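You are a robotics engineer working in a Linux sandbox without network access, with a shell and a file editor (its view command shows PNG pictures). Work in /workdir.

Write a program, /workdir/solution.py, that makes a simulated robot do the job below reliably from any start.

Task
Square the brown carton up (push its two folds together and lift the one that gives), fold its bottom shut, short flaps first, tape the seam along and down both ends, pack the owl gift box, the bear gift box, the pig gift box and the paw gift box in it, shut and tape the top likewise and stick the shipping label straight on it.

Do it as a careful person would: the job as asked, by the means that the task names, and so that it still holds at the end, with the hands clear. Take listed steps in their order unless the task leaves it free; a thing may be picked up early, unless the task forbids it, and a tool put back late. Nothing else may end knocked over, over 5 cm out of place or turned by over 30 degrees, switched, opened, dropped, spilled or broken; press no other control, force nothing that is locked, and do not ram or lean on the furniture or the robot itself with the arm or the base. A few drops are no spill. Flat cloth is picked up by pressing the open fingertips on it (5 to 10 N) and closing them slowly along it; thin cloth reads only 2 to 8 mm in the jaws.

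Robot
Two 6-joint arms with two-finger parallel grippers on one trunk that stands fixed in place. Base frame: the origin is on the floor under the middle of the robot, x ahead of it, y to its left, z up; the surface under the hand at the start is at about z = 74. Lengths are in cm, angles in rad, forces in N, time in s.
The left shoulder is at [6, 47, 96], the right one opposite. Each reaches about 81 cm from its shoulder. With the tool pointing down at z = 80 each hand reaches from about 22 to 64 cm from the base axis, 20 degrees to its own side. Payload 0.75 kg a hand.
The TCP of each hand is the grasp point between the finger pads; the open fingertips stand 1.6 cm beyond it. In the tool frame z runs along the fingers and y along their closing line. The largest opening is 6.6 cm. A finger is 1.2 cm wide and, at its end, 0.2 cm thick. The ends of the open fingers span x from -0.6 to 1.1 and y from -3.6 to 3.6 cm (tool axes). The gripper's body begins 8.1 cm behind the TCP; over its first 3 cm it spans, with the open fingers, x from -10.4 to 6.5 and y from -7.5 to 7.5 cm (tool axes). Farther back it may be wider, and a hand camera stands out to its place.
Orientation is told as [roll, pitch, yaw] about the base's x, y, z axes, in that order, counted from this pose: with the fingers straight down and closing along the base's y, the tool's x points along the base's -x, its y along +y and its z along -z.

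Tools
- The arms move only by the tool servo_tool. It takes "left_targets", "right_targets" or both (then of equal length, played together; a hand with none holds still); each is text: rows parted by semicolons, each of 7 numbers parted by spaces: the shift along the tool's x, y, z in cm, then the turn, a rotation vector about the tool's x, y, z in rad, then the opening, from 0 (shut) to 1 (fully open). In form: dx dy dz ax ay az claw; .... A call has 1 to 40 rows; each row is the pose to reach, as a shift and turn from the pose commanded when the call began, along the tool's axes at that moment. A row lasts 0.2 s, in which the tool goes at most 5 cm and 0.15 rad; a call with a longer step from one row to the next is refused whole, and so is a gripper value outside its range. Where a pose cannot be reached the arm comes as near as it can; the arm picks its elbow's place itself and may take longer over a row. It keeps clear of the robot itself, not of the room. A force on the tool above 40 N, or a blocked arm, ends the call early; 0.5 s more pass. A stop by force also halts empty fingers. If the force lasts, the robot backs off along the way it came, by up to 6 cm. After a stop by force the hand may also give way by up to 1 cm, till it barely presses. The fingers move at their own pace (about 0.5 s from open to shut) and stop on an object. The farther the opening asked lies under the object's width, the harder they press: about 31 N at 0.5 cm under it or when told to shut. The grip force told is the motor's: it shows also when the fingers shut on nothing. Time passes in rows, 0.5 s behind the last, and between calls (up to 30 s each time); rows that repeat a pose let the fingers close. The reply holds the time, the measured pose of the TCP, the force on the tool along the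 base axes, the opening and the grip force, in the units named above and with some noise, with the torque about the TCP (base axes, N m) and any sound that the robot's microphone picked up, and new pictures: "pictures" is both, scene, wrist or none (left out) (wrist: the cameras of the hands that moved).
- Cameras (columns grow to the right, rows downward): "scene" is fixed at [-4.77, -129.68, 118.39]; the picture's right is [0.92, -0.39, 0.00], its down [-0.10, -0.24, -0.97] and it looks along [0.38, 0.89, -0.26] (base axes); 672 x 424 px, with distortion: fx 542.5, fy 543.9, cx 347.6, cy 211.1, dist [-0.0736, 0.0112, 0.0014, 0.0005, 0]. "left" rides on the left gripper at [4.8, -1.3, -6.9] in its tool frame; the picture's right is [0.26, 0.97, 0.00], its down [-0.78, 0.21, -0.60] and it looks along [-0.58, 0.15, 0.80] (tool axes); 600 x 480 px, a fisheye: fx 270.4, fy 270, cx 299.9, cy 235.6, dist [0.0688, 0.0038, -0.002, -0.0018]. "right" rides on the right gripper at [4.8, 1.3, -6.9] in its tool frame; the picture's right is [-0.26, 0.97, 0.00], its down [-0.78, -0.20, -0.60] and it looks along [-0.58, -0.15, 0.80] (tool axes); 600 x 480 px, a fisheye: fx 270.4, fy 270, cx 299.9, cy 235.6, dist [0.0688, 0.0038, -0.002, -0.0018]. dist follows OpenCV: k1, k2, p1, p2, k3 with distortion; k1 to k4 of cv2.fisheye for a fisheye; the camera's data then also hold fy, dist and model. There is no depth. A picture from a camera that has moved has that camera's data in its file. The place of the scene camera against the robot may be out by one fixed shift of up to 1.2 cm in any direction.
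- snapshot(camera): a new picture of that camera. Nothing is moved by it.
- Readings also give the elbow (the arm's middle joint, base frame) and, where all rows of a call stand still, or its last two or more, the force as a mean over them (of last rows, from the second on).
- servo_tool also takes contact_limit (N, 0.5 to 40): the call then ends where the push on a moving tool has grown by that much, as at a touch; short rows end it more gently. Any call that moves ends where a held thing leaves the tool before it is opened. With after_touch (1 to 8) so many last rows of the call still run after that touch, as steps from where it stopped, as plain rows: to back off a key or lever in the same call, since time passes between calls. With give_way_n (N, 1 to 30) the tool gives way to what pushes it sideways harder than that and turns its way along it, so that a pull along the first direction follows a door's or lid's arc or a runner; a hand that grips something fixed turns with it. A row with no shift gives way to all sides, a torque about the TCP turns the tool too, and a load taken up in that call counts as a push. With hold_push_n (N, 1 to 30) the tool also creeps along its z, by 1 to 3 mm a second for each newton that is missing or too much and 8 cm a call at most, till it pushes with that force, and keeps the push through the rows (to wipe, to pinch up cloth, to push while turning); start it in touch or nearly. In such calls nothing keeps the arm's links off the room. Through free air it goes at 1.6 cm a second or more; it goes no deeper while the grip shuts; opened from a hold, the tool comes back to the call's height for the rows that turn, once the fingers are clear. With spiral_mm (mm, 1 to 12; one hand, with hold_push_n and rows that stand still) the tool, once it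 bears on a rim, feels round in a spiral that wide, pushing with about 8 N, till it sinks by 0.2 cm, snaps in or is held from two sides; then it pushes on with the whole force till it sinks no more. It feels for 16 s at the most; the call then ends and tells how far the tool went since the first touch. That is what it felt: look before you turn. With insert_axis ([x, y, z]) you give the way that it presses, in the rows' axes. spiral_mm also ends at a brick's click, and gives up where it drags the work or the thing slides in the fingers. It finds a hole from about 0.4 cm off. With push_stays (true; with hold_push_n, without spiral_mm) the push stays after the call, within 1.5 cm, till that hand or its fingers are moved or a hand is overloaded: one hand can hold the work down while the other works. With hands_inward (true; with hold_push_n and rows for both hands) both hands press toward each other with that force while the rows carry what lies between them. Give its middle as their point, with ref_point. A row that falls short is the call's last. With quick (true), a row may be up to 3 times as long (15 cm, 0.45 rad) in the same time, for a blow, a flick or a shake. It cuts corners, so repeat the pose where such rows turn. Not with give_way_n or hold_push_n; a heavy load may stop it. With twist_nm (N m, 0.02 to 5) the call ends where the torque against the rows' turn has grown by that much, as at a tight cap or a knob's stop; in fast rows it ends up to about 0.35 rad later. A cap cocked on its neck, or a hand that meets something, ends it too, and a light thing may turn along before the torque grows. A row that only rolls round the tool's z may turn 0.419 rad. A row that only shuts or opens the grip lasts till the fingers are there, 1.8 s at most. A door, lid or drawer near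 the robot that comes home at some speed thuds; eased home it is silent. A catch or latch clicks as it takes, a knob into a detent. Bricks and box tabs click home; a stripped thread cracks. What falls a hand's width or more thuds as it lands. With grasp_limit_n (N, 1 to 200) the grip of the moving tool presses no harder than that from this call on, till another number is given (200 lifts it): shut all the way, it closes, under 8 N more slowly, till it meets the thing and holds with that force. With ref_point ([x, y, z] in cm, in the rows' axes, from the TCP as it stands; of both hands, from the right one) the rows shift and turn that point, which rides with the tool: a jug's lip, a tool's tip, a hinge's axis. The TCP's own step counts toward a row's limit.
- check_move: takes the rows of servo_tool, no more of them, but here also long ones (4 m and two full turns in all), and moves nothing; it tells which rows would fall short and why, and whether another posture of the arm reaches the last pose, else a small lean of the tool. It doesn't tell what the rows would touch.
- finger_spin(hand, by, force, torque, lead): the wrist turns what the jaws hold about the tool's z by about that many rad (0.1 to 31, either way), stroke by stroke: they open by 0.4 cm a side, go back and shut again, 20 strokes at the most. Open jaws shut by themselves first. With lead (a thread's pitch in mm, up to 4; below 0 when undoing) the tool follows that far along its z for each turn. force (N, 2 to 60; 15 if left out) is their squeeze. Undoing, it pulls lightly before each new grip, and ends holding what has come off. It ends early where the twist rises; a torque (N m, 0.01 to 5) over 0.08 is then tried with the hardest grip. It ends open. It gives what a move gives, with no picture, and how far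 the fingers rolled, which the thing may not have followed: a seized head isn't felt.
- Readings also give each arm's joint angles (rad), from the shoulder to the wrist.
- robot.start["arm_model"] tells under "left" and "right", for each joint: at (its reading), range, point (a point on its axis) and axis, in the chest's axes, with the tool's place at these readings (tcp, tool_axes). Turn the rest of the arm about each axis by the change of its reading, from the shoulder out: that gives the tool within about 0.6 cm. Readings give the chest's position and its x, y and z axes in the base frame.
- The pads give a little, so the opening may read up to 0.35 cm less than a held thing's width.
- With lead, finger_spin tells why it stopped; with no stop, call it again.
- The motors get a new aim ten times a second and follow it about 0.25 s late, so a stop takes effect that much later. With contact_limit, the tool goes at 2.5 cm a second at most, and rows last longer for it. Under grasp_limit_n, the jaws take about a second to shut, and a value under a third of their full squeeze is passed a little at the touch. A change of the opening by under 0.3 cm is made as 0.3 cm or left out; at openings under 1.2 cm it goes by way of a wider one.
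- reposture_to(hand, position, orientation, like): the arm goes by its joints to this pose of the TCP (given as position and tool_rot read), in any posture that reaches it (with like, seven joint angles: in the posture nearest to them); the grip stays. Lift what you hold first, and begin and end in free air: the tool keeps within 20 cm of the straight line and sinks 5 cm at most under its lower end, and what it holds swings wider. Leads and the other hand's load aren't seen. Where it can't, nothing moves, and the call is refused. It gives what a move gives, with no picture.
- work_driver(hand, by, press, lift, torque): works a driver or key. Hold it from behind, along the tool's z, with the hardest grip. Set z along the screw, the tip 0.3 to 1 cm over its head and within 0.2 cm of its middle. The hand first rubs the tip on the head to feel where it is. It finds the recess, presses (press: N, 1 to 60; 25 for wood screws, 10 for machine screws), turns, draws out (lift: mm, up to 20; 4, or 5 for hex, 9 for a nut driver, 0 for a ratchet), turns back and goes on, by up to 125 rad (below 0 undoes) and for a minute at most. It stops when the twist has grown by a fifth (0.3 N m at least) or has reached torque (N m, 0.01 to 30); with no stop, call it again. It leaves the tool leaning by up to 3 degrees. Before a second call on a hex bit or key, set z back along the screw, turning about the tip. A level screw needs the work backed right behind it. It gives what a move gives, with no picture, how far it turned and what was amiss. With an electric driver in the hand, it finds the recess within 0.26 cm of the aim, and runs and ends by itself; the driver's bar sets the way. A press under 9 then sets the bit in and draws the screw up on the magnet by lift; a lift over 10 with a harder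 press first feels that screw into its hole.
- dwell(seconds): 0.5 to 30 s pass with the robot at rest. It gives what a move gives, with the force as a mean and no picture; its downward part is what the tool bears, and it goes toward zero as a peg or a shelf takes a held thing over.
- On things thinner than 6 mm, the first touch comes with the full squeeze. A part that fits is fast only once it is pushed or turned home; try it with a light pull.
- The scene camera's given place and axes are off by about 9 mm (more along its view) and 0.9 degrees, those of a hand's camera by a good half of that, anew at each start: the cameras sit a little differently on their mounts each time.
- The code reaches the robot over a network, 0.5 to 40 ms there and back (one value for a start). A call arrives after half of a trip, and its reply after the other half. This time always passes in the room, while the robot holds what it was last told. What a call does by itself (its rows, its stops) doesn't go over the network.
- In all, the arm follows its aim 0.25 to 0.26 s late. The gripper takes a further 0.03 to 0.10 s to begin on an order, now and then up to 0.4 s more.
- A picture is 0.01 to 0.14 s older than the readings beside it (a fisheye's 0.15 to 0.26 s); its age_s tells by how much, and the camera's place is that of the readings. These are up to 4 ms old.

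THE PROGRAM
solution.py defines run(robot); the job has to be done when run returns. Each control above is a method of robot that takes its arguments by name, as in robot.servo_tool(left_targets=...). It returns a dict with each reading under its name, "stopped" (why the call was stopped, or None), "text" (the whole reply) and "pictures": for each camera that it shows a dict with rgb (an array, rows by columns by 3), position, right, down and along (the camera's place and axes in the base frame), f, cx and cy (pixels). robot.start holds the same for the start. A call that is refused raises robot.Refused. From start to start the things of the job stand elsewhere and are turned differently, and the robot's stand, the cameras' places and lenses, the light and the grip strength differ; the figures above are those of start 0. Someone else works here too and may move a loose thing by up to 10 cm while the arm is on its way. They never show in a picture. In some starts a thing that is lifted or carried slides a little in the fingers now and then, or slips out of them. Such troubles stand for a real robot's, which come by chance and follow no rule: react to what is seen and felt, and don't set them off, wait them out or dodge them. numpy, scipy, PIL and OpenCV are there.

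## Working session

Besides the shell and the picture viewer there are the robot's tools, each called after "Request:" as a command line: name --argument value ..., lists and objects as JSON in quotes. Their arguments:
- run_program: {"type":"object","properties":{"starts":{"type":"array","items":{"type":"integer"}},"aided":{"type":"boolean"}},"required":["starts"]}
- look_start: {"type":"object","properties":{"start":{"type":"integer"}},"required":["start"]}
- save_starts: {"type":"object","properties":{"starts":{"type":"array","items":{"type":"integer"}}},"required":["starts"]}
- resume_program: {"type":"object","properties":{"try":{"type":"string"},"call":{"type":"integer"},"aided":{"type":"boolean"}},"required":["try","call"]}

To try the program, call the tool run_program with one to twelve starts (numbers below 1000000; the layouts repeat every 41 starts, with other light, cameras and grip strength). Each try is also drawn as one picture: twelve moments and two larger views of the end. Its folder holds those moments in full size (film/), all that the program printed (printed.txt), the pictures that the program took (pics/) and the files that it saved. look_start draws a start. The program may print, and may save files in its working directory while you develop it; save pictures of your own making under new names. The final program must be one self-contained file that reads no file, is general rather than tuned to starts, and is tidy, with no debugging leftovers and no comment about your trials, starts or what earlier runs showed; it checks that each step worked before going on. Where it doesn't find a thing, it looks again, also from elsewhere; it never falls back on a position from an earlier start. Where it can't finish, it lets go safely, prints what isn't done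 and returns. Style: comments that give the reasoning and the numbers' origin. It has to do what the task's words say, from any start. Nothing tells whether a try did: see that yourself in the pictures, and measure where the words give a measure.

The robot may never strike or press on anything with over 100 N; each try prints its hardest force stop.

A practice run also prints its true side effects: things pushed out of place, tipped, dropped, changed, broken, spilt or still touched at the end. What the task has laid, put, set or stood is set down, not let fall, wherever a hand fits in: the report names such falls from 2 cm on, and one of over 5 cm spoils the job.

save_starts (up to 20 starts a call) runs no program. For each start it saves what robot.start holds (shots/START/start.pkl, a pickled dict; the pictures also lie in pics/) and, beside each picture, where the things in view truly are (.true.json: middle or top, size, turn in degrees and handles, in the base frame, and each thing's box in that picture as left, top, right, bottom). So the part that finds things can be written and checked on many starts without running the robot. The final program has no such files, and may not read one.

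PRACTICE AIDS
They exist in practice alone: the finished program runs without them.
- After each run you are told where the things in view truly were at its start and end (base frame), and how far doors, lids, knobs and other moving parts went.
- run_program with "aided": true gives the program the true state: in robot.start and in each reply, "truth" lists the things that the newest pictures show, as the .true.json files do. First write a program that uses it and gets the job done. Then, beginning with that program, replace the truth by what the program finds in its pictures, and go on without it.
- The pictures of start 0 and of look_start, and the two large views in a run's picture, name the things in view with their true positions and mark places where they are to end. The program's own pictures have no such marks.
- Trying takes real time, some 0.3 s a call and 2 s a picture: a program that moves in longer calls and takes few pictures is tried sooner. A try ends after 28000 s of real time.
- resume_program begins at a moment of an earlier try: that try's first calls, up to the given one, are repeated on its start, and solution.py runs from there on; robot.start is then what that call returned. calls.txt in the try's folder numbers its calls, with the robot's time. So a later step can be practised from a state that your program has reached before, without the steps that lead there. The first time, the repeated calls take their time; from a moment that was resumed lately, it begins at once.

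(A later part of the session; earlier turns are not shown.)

View /workdir/tmp/a.png

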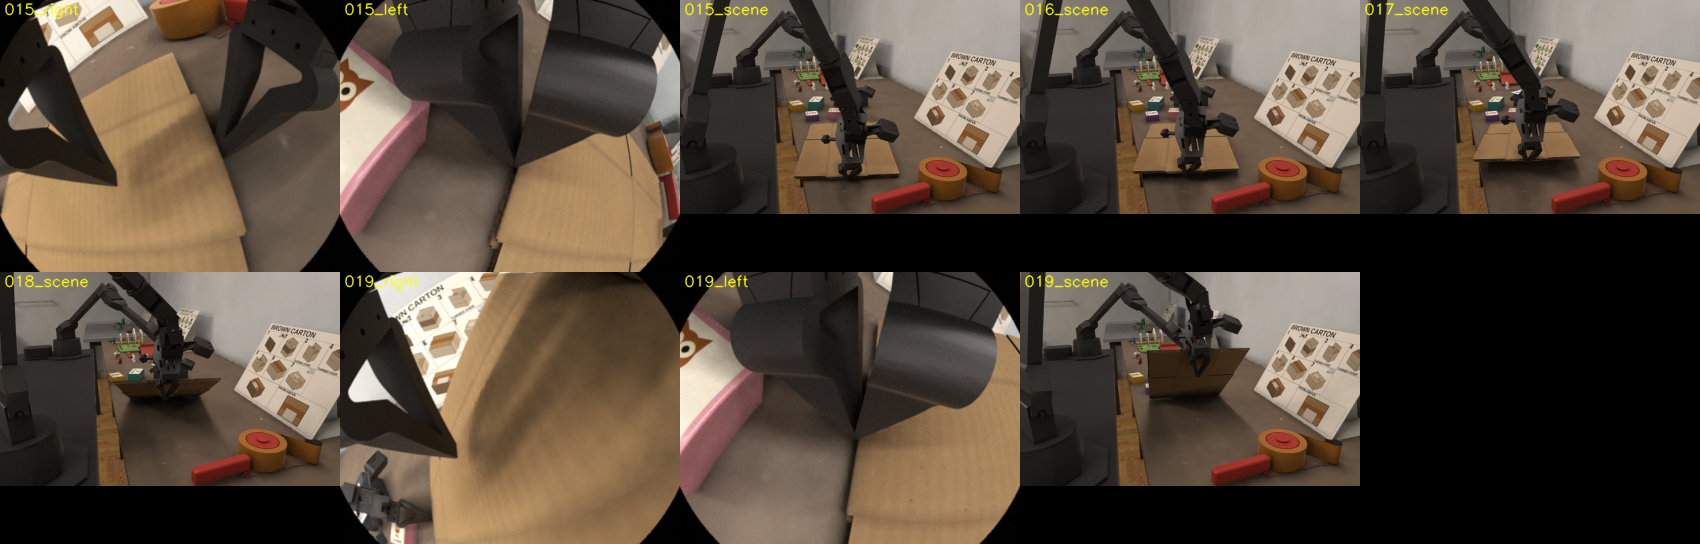

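```bash
cd /workdir && ls . src exp && cat src/a_base.py
```

```text
.:
__pycache__
dev.py
dry.py
exp
mk.sh
o.sh
o2.sh
pics
runs
shots
solution.py
src
start0
tmp

exp:
e1.py
e10.py
e11.py
e12.py
e13.py
e14.py
e15.py
e16.py
e17.py
e18.py
e19.py
e2.py
e20.py
e21.py
e22.py
e23.py
e24.py
e25.py
e26.py
e27.py
e28.py
e29.py
e3.py
e30.py
e31.py
e32.py
e33.py
e34.py
e35.py
e36.py
e37.py
e38.py
e39.py
e4.py
e40.py
e41.py
e42.py
e43.py
e44.py
e45.py
e46.py
e47.py
e48.py
e49.py
e5.py
e6.py
e7.py
e8.py
e9.py

src:
a_base.py
b_rig0.py
import numpy as np
import cv2
from scipy.spatial.transform import Rotation
from scipy.optimize import least_squares
from scipy import ndimage
from scipy.spatial.distance import cdist

X, Y, Z = np.eye(3)
TABLE = 74.0
DOWN = np.diag([-1.0, 1.0, -1.0])   # tool axes at orientation [0, 0, 0]
rad, deg, norm = np.radians, np.degrees, np.linalg.norm

def vec(*a):
    return np.array(a, float)

def unit(v):
    return np.asarray(v, float) / norm(v)

def rot(axis, angle):
    return cv2.Rodrigues(unit(axis) * float(angle))[0]

def rot_of(v):
    return cv2.Rodrigues(np.array(v, float))[0]

def rotvec(R):
    return Rotation.from_matrix(R).as_rotvec()

def pose(p=(0, 0, 0), R=None):
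    T = np.eye(4)
    T[:3, 3] = p
    if R is not None:
        T[:3, :3] = R
    return T

def inv(T):
    return pose(-T[:3, :3].T @ T[:3, 3], T[:3, :3].T)

def apply(T, p):
    return np.asarray(p, float) @ T[:3, :3].T + T[:3, 3]

def shifted(T, d):
    return pose(T[:3, 3] + d, T[:3, :3])

def blend(A, B, s):
    return pose(A[:3, 3] + s * (B[:3, 3] - A[:3, 3]),
                A[:3, :3] @ rot_of(s * rotvec(A[:3, :3].T @ B[:3, :3])))

def gap(A, B):
    return norm(A[:3, 3] - B[:3, 3]), norm(rotvec(A[:3, :3].T @ B[:3, :3]))

def axes(z, x=None, y=None):
    z = unit(z)
    if x is not None:
        y = unit(np.cross(z, x))
    else:
        y = unit(np.asarray(y, float) - z * np.dot(y, z))
    return np.column_stack([np.cross(y, z), y, z])

def heading(a):
    return vec(np.cos(a), np.sin(a), 0)

def wrap(a):
    return (a + np.pi) % (2 * np.pi) - np.pi

# ---- kinematics
SHOULDER = {'left': vec(6, 47, 96), 'right': vec(6, -47, 96)}
MIRROR = {'left': -1.0, 'right': 1.0}
UPPER, BEND, FORE, HAND = np.hypot(30, 6), np.arctan2(6, 30), 30.0, 19.97
Q_LO = vec(-3.054, -1.815, 0.2, -3.054, -1.832, -3.054)
Q_HI = vec(3.054, 1.221, 3.106, 3.054, 2.199, 3.054)
FLANGE = rot(Y, -np.pi / 2) @ DOWN

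def fk(side, q):
    m = MIRROR[side]
    R1 = rot(Z, m * q[0])
    elbow = SHOULDER[side] + R1 @ rot(Y, q[1]) @ vec(6, 0, 30)
    R3 = R1 @ rot(Y, q[1] + q[2] - np.pi / 2)
    wrist = elbow + FORE * R3[:, 0]
    R = R3 @ rot(X, m * q[3]) @ rot(Y, q[4]) @ rot(X, m * q[5]) @ FLANGE
    return pose(wrist + HAND * R[:, 2], R), elbow, wrist

def ik(side, T, flip=False):
    m = MIRROR[side]
    w = T[:3, 3] - HAND * T[:3, 2] - SHOULDER[side]
    d = norm(w)
    c = (d * d - UPPER ** 2 - FORE ** 2) / (2 * UPPER * FORE)
    if abs(c) > 1:
        return None
    e = np.arccos(c)
    yaw = np.arctan2(w[1], w[0])
    lean = np.arctan2(np.hypot(w[0], w[1]), w[2]) - np.arctan2(FORE * np.sin(e), UPPER + FORE * c)
    R3 = rot(Z, yaw) @ rot(Y, lean + e - np.pi / 2)
    W = R3.T @ T[:3, :3] @ FLANGE.T
    s = -1.0 if flip else 1.0
    b = s * np.arccos(np.clip(W[0, 0], -1, 1))
    a = np.arctan2(s * W[1, 0], -s * W[2, 0])
    g = np.arctan2(s * W[0, 1], s * W[0, 2])
    return vec(m * yaw, lean - BEND, e + BEND, m * a, b, m * g)

def in_range(q, margin=0.0):
    return q is not None and bool(np.all(q > Q_LO + margin) and np.all(q < Q_HI - margin))

# ---- cameras
class View:
    def __init__(self, pic):
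        self.rgb = pic['rgb']
        R = np.column_stack([pic['right'], pic['down'], pic['along']])
        u, _, vt = np.linalg.svd(R)
        self.T = pose(pic['position'], u @ vt)
        self.f = vec(pic['f'], pic.get('fy', pic['f']))
        self.c = vec(pic['cx'], pic['cy'])
        self.k = np.array(pic.get('dist', [0] * 5), float)
        self.fish = pic.get('model') == 'fisheye'

    def project(self, P, T=None):
        p = apply(inv(self.T if T is None else T), P)
        k = self.k
        if self.fish:
            r = np.hypot(p[..., 0], p[..., 1]) + 1e-9
            t = np.minimum(np.arctan2(r, p[..., 2]), 1.5)
            t2 = t * t
            d = t * (1 + t2 * (k[0] + t2 * (k[1] + t2 * (k[2] + t2 * k[3]))))
            return p[..., :2] * (d / r)[..., None] * self.f + self.c
        x, y = (p[..., i] / np.maximum(p[..., 2], 1e-3) for i in (0, 1))
        r2 = np.minimum(x * x + y * y, 2.0)
        g = 1 + r2 * (k[0] + r2 * (k[1] + r2 * k[4]))
        return np.stack([x * g + 2 * k[2] * x * y + k[3] * (r2 + 2 * x * x),
                         y * g + k[2] * (r2 + 2 * y * y) + 2 * k[3] * x * y], -1) * self.f + self.c

    def rays(self, px, T=None):
        px = np.asarray(px, float)
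        n = (px - self.c) / self.f
        k = self.k
        if self.fish:
            d = np.hypot(n[..., 0], n[..., 1]) + 1e-9
            t = np.linspace(0, 1.5, 300)
            t2 = t * t
            t = np.interp(d, t * (1 + t2 * (k[0] + t2 * (k[1] + t2 * (k[2] + t2 * k[3])))), t)
            r = np.concatenate([n * (np.sin(t) / d)[..., None], np.cos(t)[..., None]], -1)
        else:
            u = cv2.undistortPoints(n.reshape(-1, 1, 2), np.eye(3), k).reshape(n.shape)
            r = np.concatenate([u, np.ones_like(u[..., :1])], -1)
            r /= norm(r, axis=-1, keepdims=True)
        return r @ (self.T if T is None else T)[:3, :3].T

    def on_level(self, px, z):
        r = self.rays(px)
        return self.T[:3, 3] + r * ((z - self.T[2, 3]) / r[..., 2:3])

def ik_near(side, T, q0):
    best = None
    for flip in (False, True):
        q = ik(side, T, flip)
        if q is not None:
            q[[3, 5]] = q0[[3, 5]] + wrap(q[[3, 5]] - q0[[3, 5]])
            if best is None or np.abs(q - q0).sum() < np.abs(best - q0).sum():
                best = q
    return best

# ---- body: balls (x, y, z, radius) in the tool frame
FINGER = np.array([[0, .3, 1.3, .32], [.5, .3, 1.3, .32], [-.2, .45, .3, .5], [.6, .45, .3, .5], [-.25, .8, -1, .8], [.65, .8, -1, .8],
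                   [-.3, 1.25, -2.7, 1.25], [.7, 1.25, -2.7, 1.25], [-.4, 1.9, -5, 1.9], [.6, 1.9, -5, 1.9], [0, 2, -7.2, 2.1]])
PALM = np.array([[x, y, -9.4, 1.7] for x in (-.9, .9) for y in (-6.2, -3.7, -1.2, 1.2, 3.7, 6.2)] +
                [[0, 0, z, 3.1] for z in (-12, -14.5, -17)] + [[0, 0, -20, 3.3], [-4.5, 0, -12.5, 2], [-8.6, 0, -11.6, 2.8], [3.3, 0, -8.8, 1.5]])

def hand_balls(side, claw):
    f = FINGER + [0, 3.3 * claw, 0, 0]
    return np.vstack([f, f * [1, -1, 1, 1], PALM, [5.3, 1.3 * MIRROR[side], -7.6, 1.4]])

def arm_balls(side, q, claw):
    T, elbow, wrist = fk(side, q)
    b = hand_balls(side, claw)
    b[:, :3] = apply(T, b[:, :3])
    knee = SHOULDER[side] + rot(Z, MIRROR[side] * q[0]) @ rot(Y, q[1]) @ vec(0, 0, 30)
    s = np.linspace(0, 1, 10)[:, None]
    rods = np.vstack([wrist + s * (elbow - wrist), knee + s * (SHOULDER[side] - knee)])
    return np.vstack([b, np.column_stack([rods, [3.2] * 4 + [2.4] * 5 + [3.6, 3.2] + [2.4] * 7 + [4.5] * 2])])

def block(centre, size, R=None):
    return pose(centre, R), np.array(size, float) / 2

def to_block(balls, blk):
    T, half = blk
    d = np.abs((balls[:, :3] - T[:3, 3]) @ T[:3, :3]) - half
    return norm(np.maximum(d, 0), axis=1) + np.minimum(d.max(axis=1), 0) - balls[:, 3]

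def to_balls(a, b):
    return (cdist(a[:, :3], b[:, :3]) - a[:, 3:] - b[:, 3]).min(axis=1)

STAND = block([-2.5, 0, 80.3], [41, 120, 6])

def jacobian(side, q):
    """columns: the TCP's shift (cm) and turn for each joint's radian"""
    T = fk(side, q)[0]
    cols = []
    for d in 1e-4 * np.eye(6):
        U = fk(side, q + d)[0]
        W = U[:3, :3] @ T[:3, :3].T
        cols.append([*(U[:3, 3] - T[:3, 3]), W[2, 1], W[0, 2], W[1, 0]])
    return np.array(cols).T / 1e-4
```

```bash
cd /workdir && cat src/b_rig0.py && cat mk.sh o.sh
```

```text
import pickle, time
SIDES = ('left', 'right')
import re
STICK = vec(0.004, 0.011, 0.007, 0.005, 0.005, 0.005)
SAG = vec(0, 0.004, 0.002, 0, 0, 0)
KP = vec(6000, 24000, 22000, 7800, 3700, 1040)
class Rig:
    mem = {}
    def __init__(self, robot):
        self.robot = robot
        self.log = []
        self.n = 0
        self.take(robot.start)
        self.cmd = {s: pose(self.now[s][:3, 3] + 0.5 * Z, DOWN) for s in SIDES}
        self.sent = dict(self.cmd)
        self.lag = {s: np.zeros(6) for s in SIDES}
        self.claw = {s: min(1.0, self.reply[s + '_width'] / 6.6) if self.reply[s + '_finger_force'] < 3 else 0.0 for s in SIDES}
        if robot.start['t'] > 0:
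            import glob
            for f in sorted(glob.glob('/workdir/runs/*/cmds.pkl'))[::-1]:
                hit = [e for e in pickle.load(open(f, 'rb')) if e['t'] is not None and 'sent' in e and abs(e['t'] - robot.start['t']) < 0.35 and all(norm(np.array(e[s]) - self.now[s][:3, 3]) < 0.15 for s in SIDES)]
                if hit:
                    h = hit[-1]
                    self.cmd, self.sent, self.lag, self.claw, self.mem = h['cmd'], h['sent'], h['lag'], h['claw'], h['mem']
                    print('restored', f, h['n'])
                    break
            else:
                print('NOT RESTORED')

    def take(self, r):
        self.reply = r
        self.now = {s: pose(r[s + '_position'], Rotation.from_euler('xyz', r[s + '_tool_rot']).as_matrix() @ DOWN) for s in SIDES}
        self.q = {s: np.delete(r[s + '_joint angles'], 2) for s in SIDES}
        self.truth = {t['name']: t for t in (r.get('truth') or [])} if not isinstance(r.get('truth'), dict) else {t['name']: t for t in r['truth']['things']}

    def note(self, r):
        self.n += 1
        self.log.append(dict(n=self.n, reply=r, cmd=dict(self.cmd), sent=dict(self.sent), lag=dict(self.lag), claw=dict(self.claw), mem=dict(self.mem)))

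    def reposture(self, s, T, q):
        r = self.robot.reposture_to(hand=s, position=list(T[:3, 3]), orientation=list(Rotation.from_matrix(T[:3, :3] @ DOWN).as_euler('xyz')), like=list(np.insert(q, 2, 0)))
        self.take(r); self.cmd[s] = self.sent[s] = T; self.lag[s] = np.zeros(6); self.note(r)
        print(f'#{self.n} reposture', s, (self.q[s] - q).round(2), r['stopped'], np.round(gap(self.now[s], T), 2))

    def play(self, tracks, **kw):
        """tracks: side -> list of (pose, claw), one a row."""
        n = len(next(iter(tracks.values())))
        pics = kw.pop('pictures', None)
        for i in range(0, n, 40):
            args = dict(kw)
            if pics and i + 40 >= n:
                args['pictures'] = pics
            plan = {}
            for s, tr in tracks.items():
                rows = []
                plan[s] = [(self.cmd[s], self.sent[s], self.lag[s], self.claw[s])]
                q, lag = ik_near(s, self.cmd[s], self.q[s]), self.lag[s]
                for T, c, *W in tr[i:i + 40]:
                    q1 = ik_near(s, T, q)
                    lag = np.clip(lag + (q1 - q) / 0.004, -1, 1)
                    q = q1
                    S = fk(s, q + STICK * lag - SAG + (jacobian(s, q).T @ W[0] / KP if W else 0))[0]
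                    plan[s].append((T, S, lag, c))
                    D = inv(self.sent[s]) @ S
                    rows.append(' '.join('%.4f' % v for v in (*D[:3, 3], *rotvec(D[:3, :3]), c)))
                args[s + '_targets'] = '; '.join(rows)
            r = self.robot.servo_tool(**args)
            self.take(r)
            short = [k for k in r if ' hand ' in k]
            for s in tracks:
                self.cmd[s], self.sent[s], self.lag[s], self.claw[s] = plan[s][-1]
                m = re.search(r'row (\d+)', r['stopped'] or '')
                if m and "on the row's line" in r['stopped']:
                    A, B = plan[s][int(m[1]) - 1], plan[s][int(m[1])]
                    d = B[1][:3, 3] - A[1][:3, 3]
                    f = np.clip(np.dot(self.now[s][:3, 3] - A[1][:3, 3], d) / max(d @ d, 1e-6), 0, 1)
                    self.sent[s] = self.cmd[s] = blend(A[1], B[1], f); self.lag[s] = SAG / STICK
                elif r['stopped'] or short:
                    self.cmd[s] = self.sent[s] = self.now[s]; self.lag[s] = SAG / STICK
                e = self.now[s][:3, 3] - self.cmd[s][:3, 3]
                f = lambda a, n=1: ' '.join('%.*f' % (n, x) for x in a)
                print(f"#{self.n + 1} t={r['t']:.0f} {s[0]} p={f(self.now[s][:3,3])} e={f(e)} er={deg(gap(self.now[s], self.cmd[s])[1]):.0f} F={f(r[s+'_wrist_force'],0)} w={r[s+'_width']}")
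            self.note(r)
            for k in r:
                if k in short or not (k.startswith('stopped') or k.startswith('left') or k.startswith('right') or k in ('text', 'truth', 'pictures', 'chest axes', 'chest position', 't', 'stopped', 'stops so far')):
                    print('   NOTE', k, r[k])
            if r['stopped']:
                print('   STOPPED', r['stopped'].replace("the force on the tool changed by as much as was asked; the commanded pose now lies on the row's line, as far along as the tool got", 'touch'))
                return False
        return True

    def move(self, left=None, right=None, lc=None, rc=None, v=15.0, w=0.5, hold=0, **kw):
        goal = {s: (T if isinstance(T, list) else [T if T is not None else self.cmd[s]], c) for s, T, c in (('left', left, lc), ('right', right, rc)) if T is not None or c is not None}
        m = max(len(g[0]) for g in goal.values())
        tracks = {s: [] for s in goal}
        at = {s: self.cmd[s] for s in goal}
        for k in range(m):
            to = {s: g[0][min(k, len(g[0]) - 1)] for s, g in goal.items()}
            n = max(1, *(int(np.ceil(max(gap(at[s], to[s])[0] / (0.2 * v), gap(at[s], to[s])[1] / (0.2 * w)) - 1e-6)) for s in goal))
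            for s, g in goal.items():
                c = self.claw[s] if g[1] is None else g[1]
                tracks[s] += [(blend(at[s], to[s], (i + 1) / n), c) for i in range(n)]
            at = to
        for s in tracks:
            tracks[s] += [tracks[s][-1]] * hold
        return self.play(tracks, **kw)

    def snap(self, cam):
        t0 = time.time()
        r = self.robot.snapshot(camera=cam)
        self.note(r)
        tr = r.get('truth') or []
        self.truth = {t['name']: t for t in (tr['things'] if isinstance(tr, dict) else tr)}
        return View(r['pictures'][cam])

def run(robot):
    np.set_printoptions(suppress=True, linewidth=200)
    rig = Rig(robot)
    try:
        main(rig)
    finally:
        pickle.dump([dict(n=e['n'], t=e['reply'].get('t') if 'left_position' in e['reply'] else None, cmd=e['cmd'], sent=e['sent'], lag=e['lag'], claw=e['claw'], mem=e['mem'], **{s: e['reply'].get(s + '_position') for s in SIDES}) for e in rig.log], open('cmds.pkl', 'wb'))
        for e in rig.log:
            e['reply'] = {k: v for k, v in e['reply'].items() if k != 'pictures'}
        pickle.dump(rig.log, open('log.pkl', 'wb'))

def mount(side):
    s = MIRROR[side]
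    u, _, vt = np.linalg.svd(np.array([[-0.26 * s, 0.97, 0], [-0.78, -0.205 * s, -0.60], [-0.58, -0.15 * s, 0.80]]).T)
    return pose([4.8, 1.3 * s, -6.9], u @ vt)

def aim(side, c, az, el, d, off=20):
    """camera d from c, seeing it along azimuth az, el below level; c lies `off` degrees from the tool's z."""
    look = heading(rad(az)) * np.cos(rad(el)) - Z * np.sin(rad(el))
    R = rot(Z, rad(az)) @ rot(Y, rad(el + off - 90)) @ DOWN
    return pose(np.array(c) - d * look - R @ mount(side)[:3, 3], R)

def tool(tip, az=0, lean=0, roll=0, ext=1.6):
    """fingertips at tip, pointing `lean` degrees from straight down toward azimuth az; roll about the fingers (ccw from above)."""
    R = rot(Z, rad(az)) @ rot(Y, -rad(lean)) @ rot(Z, rad(roll)) @ DOWN
    return pose(np.array(tip, float) - ext * R[:, 2], R)

def state(g):
    t = g.truth
    s = ' '.join(f"{''.join(w[0] for w in k.split()[2:])}={t[k]['now']:.1f}" for k in sorted(t, key=lambda k: k.split()[:1:-1]) if 'now' in t[k])
    c = t.get('brown carton'); i = t.get('brown carton inside')
    print('   TRUTH', s, c and (c['centre'], c['yaw'], c['tilt']), i and (i['top'], i['yaw']))

_out = open('out.txt', 'w')
_print = print
def print(*a):
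    _print(*a, file=_out, flush=True)

def true_flat(g):
    """frame at the front wall's middle on the table: x toward the top flaps, y toward the left fold"""
    b = g.truth['brown carton back wall']
    y = unit((np.array(b['centre']) - b['pivot']) * [1, 1, 0]); x = np.cross(y, Z)
    c = np.array(g.truth['brown carton inside']['top']) + 4.5 * x
    return pose([c[0], c[1], 74], np.column_stack([x, y, Z]))

def go(g, left=None, right=None, lc=None, rc=None, flip=None, **kw):
    """free move, straight in joint space"""
    goal = {s: (T, c) for s, T, c in (('left', left, lc), ('right', right, rc)) if T is not None}
    Q = {}; n = 1
    for s, (T, c) in list(goal.items()):
        q0 = ik_near(s, g.cmd[s], g.q[s])
        q1 = [q for q in (ik(s, T, f) for f in ((False, True) if not flip or s not in flip else (flip[s],))) if in_range(q)]
        assert q1, ('no ik', s, ik(s, T))
        q1 = min(q1, key=lambda q: np.abs(q - q0).sum())
        if q0[4] * q1[4] < 0:
            g.reposture(s, T, q1); q0 = q1
        Q[s] = q0, q1
        P = [fk(s, q0 + (q1 - q0) * f)[0] for f in np.linspace(0, 1, 21)]
        n = max(n, int(np.ceil(20 * max(max(gap(a, b)[0] / 3.3, gap(a, b)[1] / 0.105) for a, b in zip(P, P[1:])))), int(np.abs(q1 - q0).max() / 0.2))
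    return g.play({s: [(fk(s, q0 + (q1 - q0) * (i + 1) / n)[0], g.claw[s] if goal[s][1] is None else goal[s][1]) for i in range(n)] for s, (q0, q1) in Q.items()}, **kw)

def carton(g):
    """true frame at the front wall's inner middle: x toward the top flaps, y toward the left fold, z inward; and wall angle"""
    t = g.truth
    w = t['brown carton right wall']; x = -unit(w['axis']); th = rad(w['now'])
    d = unit(np.array(w['centre']) - w['pivot'])
    y = -rot(x, th) @ d
    R = axes(np.cross(x, y), x=x)
    return pose(np.array(w['pivot']) + 11 * R[:, 1], R), w['now']

def hinge(g, name, end='bottom'):
    """true frame of a flap of the upright carton: origin mid hinge, x inward, z up"""
    t = g.truth
    f = t[f'brown carton {name} {end} flap']
    y = unit(f['axis']); x = np.cross(y, Z)
    return pose(f['pivot'], axes(Z, x=x))

def dwell(g, s):
    r = g.robot.dwell(seconds=s); g.take(r); g.note(r)

def upright(g, az):
    """true frame of the upright carton on the table: x along the seam (nearest to az)"""
    i = g.truth['brown carton inside']; a = rad(i['yaw'])
    a = rad(az) + wrap(2 * (a - rad(az))) / 2
    c = [np.mean([g.truth[f'brown carton {s} wall']['centre'] for s in SIDES], 0)] if all(f'brown carton {s} wall' in g.truth for s in SIDES) else [i['top']]
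    return pose([*c[0][:2], 74], rot(Z, a))

ROLLER = vec(23.45, -3.3, 0)
GRIP = pose([4.2, 0, -0.5], DOWN)
def gun_pose(K, x, z, tilt, y=0):
    R = rot(Y, rad(tilt)) @ np.column_stack([-Z, -X, Y])
    return K @ pose([x, y, z], R) @ pose(-ROLLER) @ GRIP
def roller(g, K):
    T = inv(K) @ g.now['right'] @ inv(GRIP) @ pose(ROLLER)
    t = g.truth.get('red tape gun')
    print('   ROLLER', T[:3, 3].round(1), 'tilt', round(deg(np.arctan2(-T[0, 0], -T[2, 0]))), t and ('gun mid', apply(GRIP @ inv(g.now['right']), t['centre']).round(1), 'handle', apply(GRIP @ inv(g.now['right']), t['handles'][0]).round(1)), [ (k, v) for k, v in g.truth.items() if 'tape' in k and 'gun' not in k])

def grip(beta): return pose([4.6,0,-1.0], rot(Y,-rad(beta)) @ rot(Z, np.pi) @ DOWN) @ pose([0,0,-0.8])
def stroke(g, K, *keys, y=0.0, **kw):
    """keys: x, z, tilt, fx, fz"""
    a = np.array(g.mem['key'], float); rows = []
    for b in keys:
        b = np.array(b, float); d = np.abs(b - a)
        n = int(np.ceil(max(np.hypot(*d[:2]) / 0.8, d[2] / 3.5, np.hypot(*d[3:]) / 1.5, 1)))
        for i in range(n):
            p = a + (b - a) * (i + 1) / n
            T = gun_pose(K, *p[:3], y); G = T @ inv(GRIP)
            F = K[:3, :3] @ vec(p[3], 0, p[4])
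            rows.append((T, 0, np.r_[F + 4 * Z, np.cross(apply(G, ROLLER) - T[:3, 3], F) + np.cross(apply(G, [11, 1.5, 0]) - T[:3, 3], 4 * Z)]))
        a = b
    g.mem['key'] = a
    g.play({'right': rows}, pictures='scene', **kw); print(a); roller(g, K)

def true_gun(t, G0):
    def res(p):
        G = G0 @ pose(p[:3], rot_of(p[3:]))
        u = G[:3, 0]
        return np.r_[(G[:3, 3] - t['handles'][0]) / .03, (apply(G, [9.33, 1.73, 0]) - t['centre']) / .03, (deg(np.arccos(np.clip(G[2, 2], -1, 1))) - t['tilt']) / .3, deg(wrap(np.arctan2(u[1], u[0]) - rad(t['yaw']))) / .3 * min(1, 8 * np.hypot(*u[:2]))]
    f = least_squares(res, np.zeros(6))
    return G0 @ pose(f.x[:3], rot_of(f.x[3:])), f.cost
def roller(g, K):
    G0 = g.now['right'] @ inv(GRIP); t = g.truth.get('red tape gun')
    def say(G):
        T = inv(K) @ G @ pose(ROLLER)
        return '%.1f %.1f %.1f tilt %.0f yaw %.1f lean %.1f' % (*T[:3, 3], deg(np.arctan2(-T[0, 0], -T[2, 0])), -deg(T[0, 2]), deg(T[2, 2]))
    print('   ROLLER read', say(G0), *(('| true', say(true_gun(t, G0)[0]), 'c%.0f' % true_gun(t, G0)[1]) if t else ()), 'Mw %.0f' % (100 * G0[:3, 2] @ g.reply['right_wrist_torque']))

def to(g, K, *keys, pic='scene', v=0.8, wob=0, **kw):
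    """keys: dicts changing x, y, z, t (tilt), fx, fz, b (hand about the grip's pivot), l (all about the roller)"""
    a = dict(g.mem['k']); rows = []
    for ch in (*keys, *([kw] if kw else [])):
        b = {**a, **ch}; d = {k: abs(b[k] - a[k]) for k in a}
        n = int(np.ceil(max(norm([d['x'], d['y'], d['z']]) / v, d['t'] / 3.5, d['b'] / 2, d['l'] / 1, np.hypot(d['fx'], d['fz']) / 2, 1)))
        for i in range(n):
            p = {k: a[k] + (b[k] - a[k]) * (i + 1) / n for k in a}
            G = gun_pose(K, p['x'], p['z'], p['t'], p['y']) @ inv(GRIP) @ pose(ROLLER, rot(Y, -rad(p['l'] + wob * np.sin(len(rows) * np.pi / 2)))) @ pose(-ROLLER)
            T = G @ GRIP @ pose([0, 0, 1.1], rot(Y, rad(p['b']))) @ pose([0, 0, -1.1])
            F = K[:3, :3] @ vec(p['fx'], 0, p['fz'])
            rows.append((T, 0, np.r_[F + 4 * Z, np.cross(apply(G, ROLLER) - T[:3, 3], F) + np.cross(apply(G, [11, 1.5, 0]) - T[:3, 3], 4 * Z)]))
        a = b
    g.mem['k'] = a
    print('>', *keys, kw)
    g.play({'right': rows}, pictures=pic); roller(g, K)
#!/bin/bash
cd /workdir; cat src/a_base.py src/b_rig0.py "$@" > solution.py; python3 -m py_compile solution.py
#!/bin/bash
cd /workdir; cat $(ls -dt runs/* | head -1)/out.txt
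```

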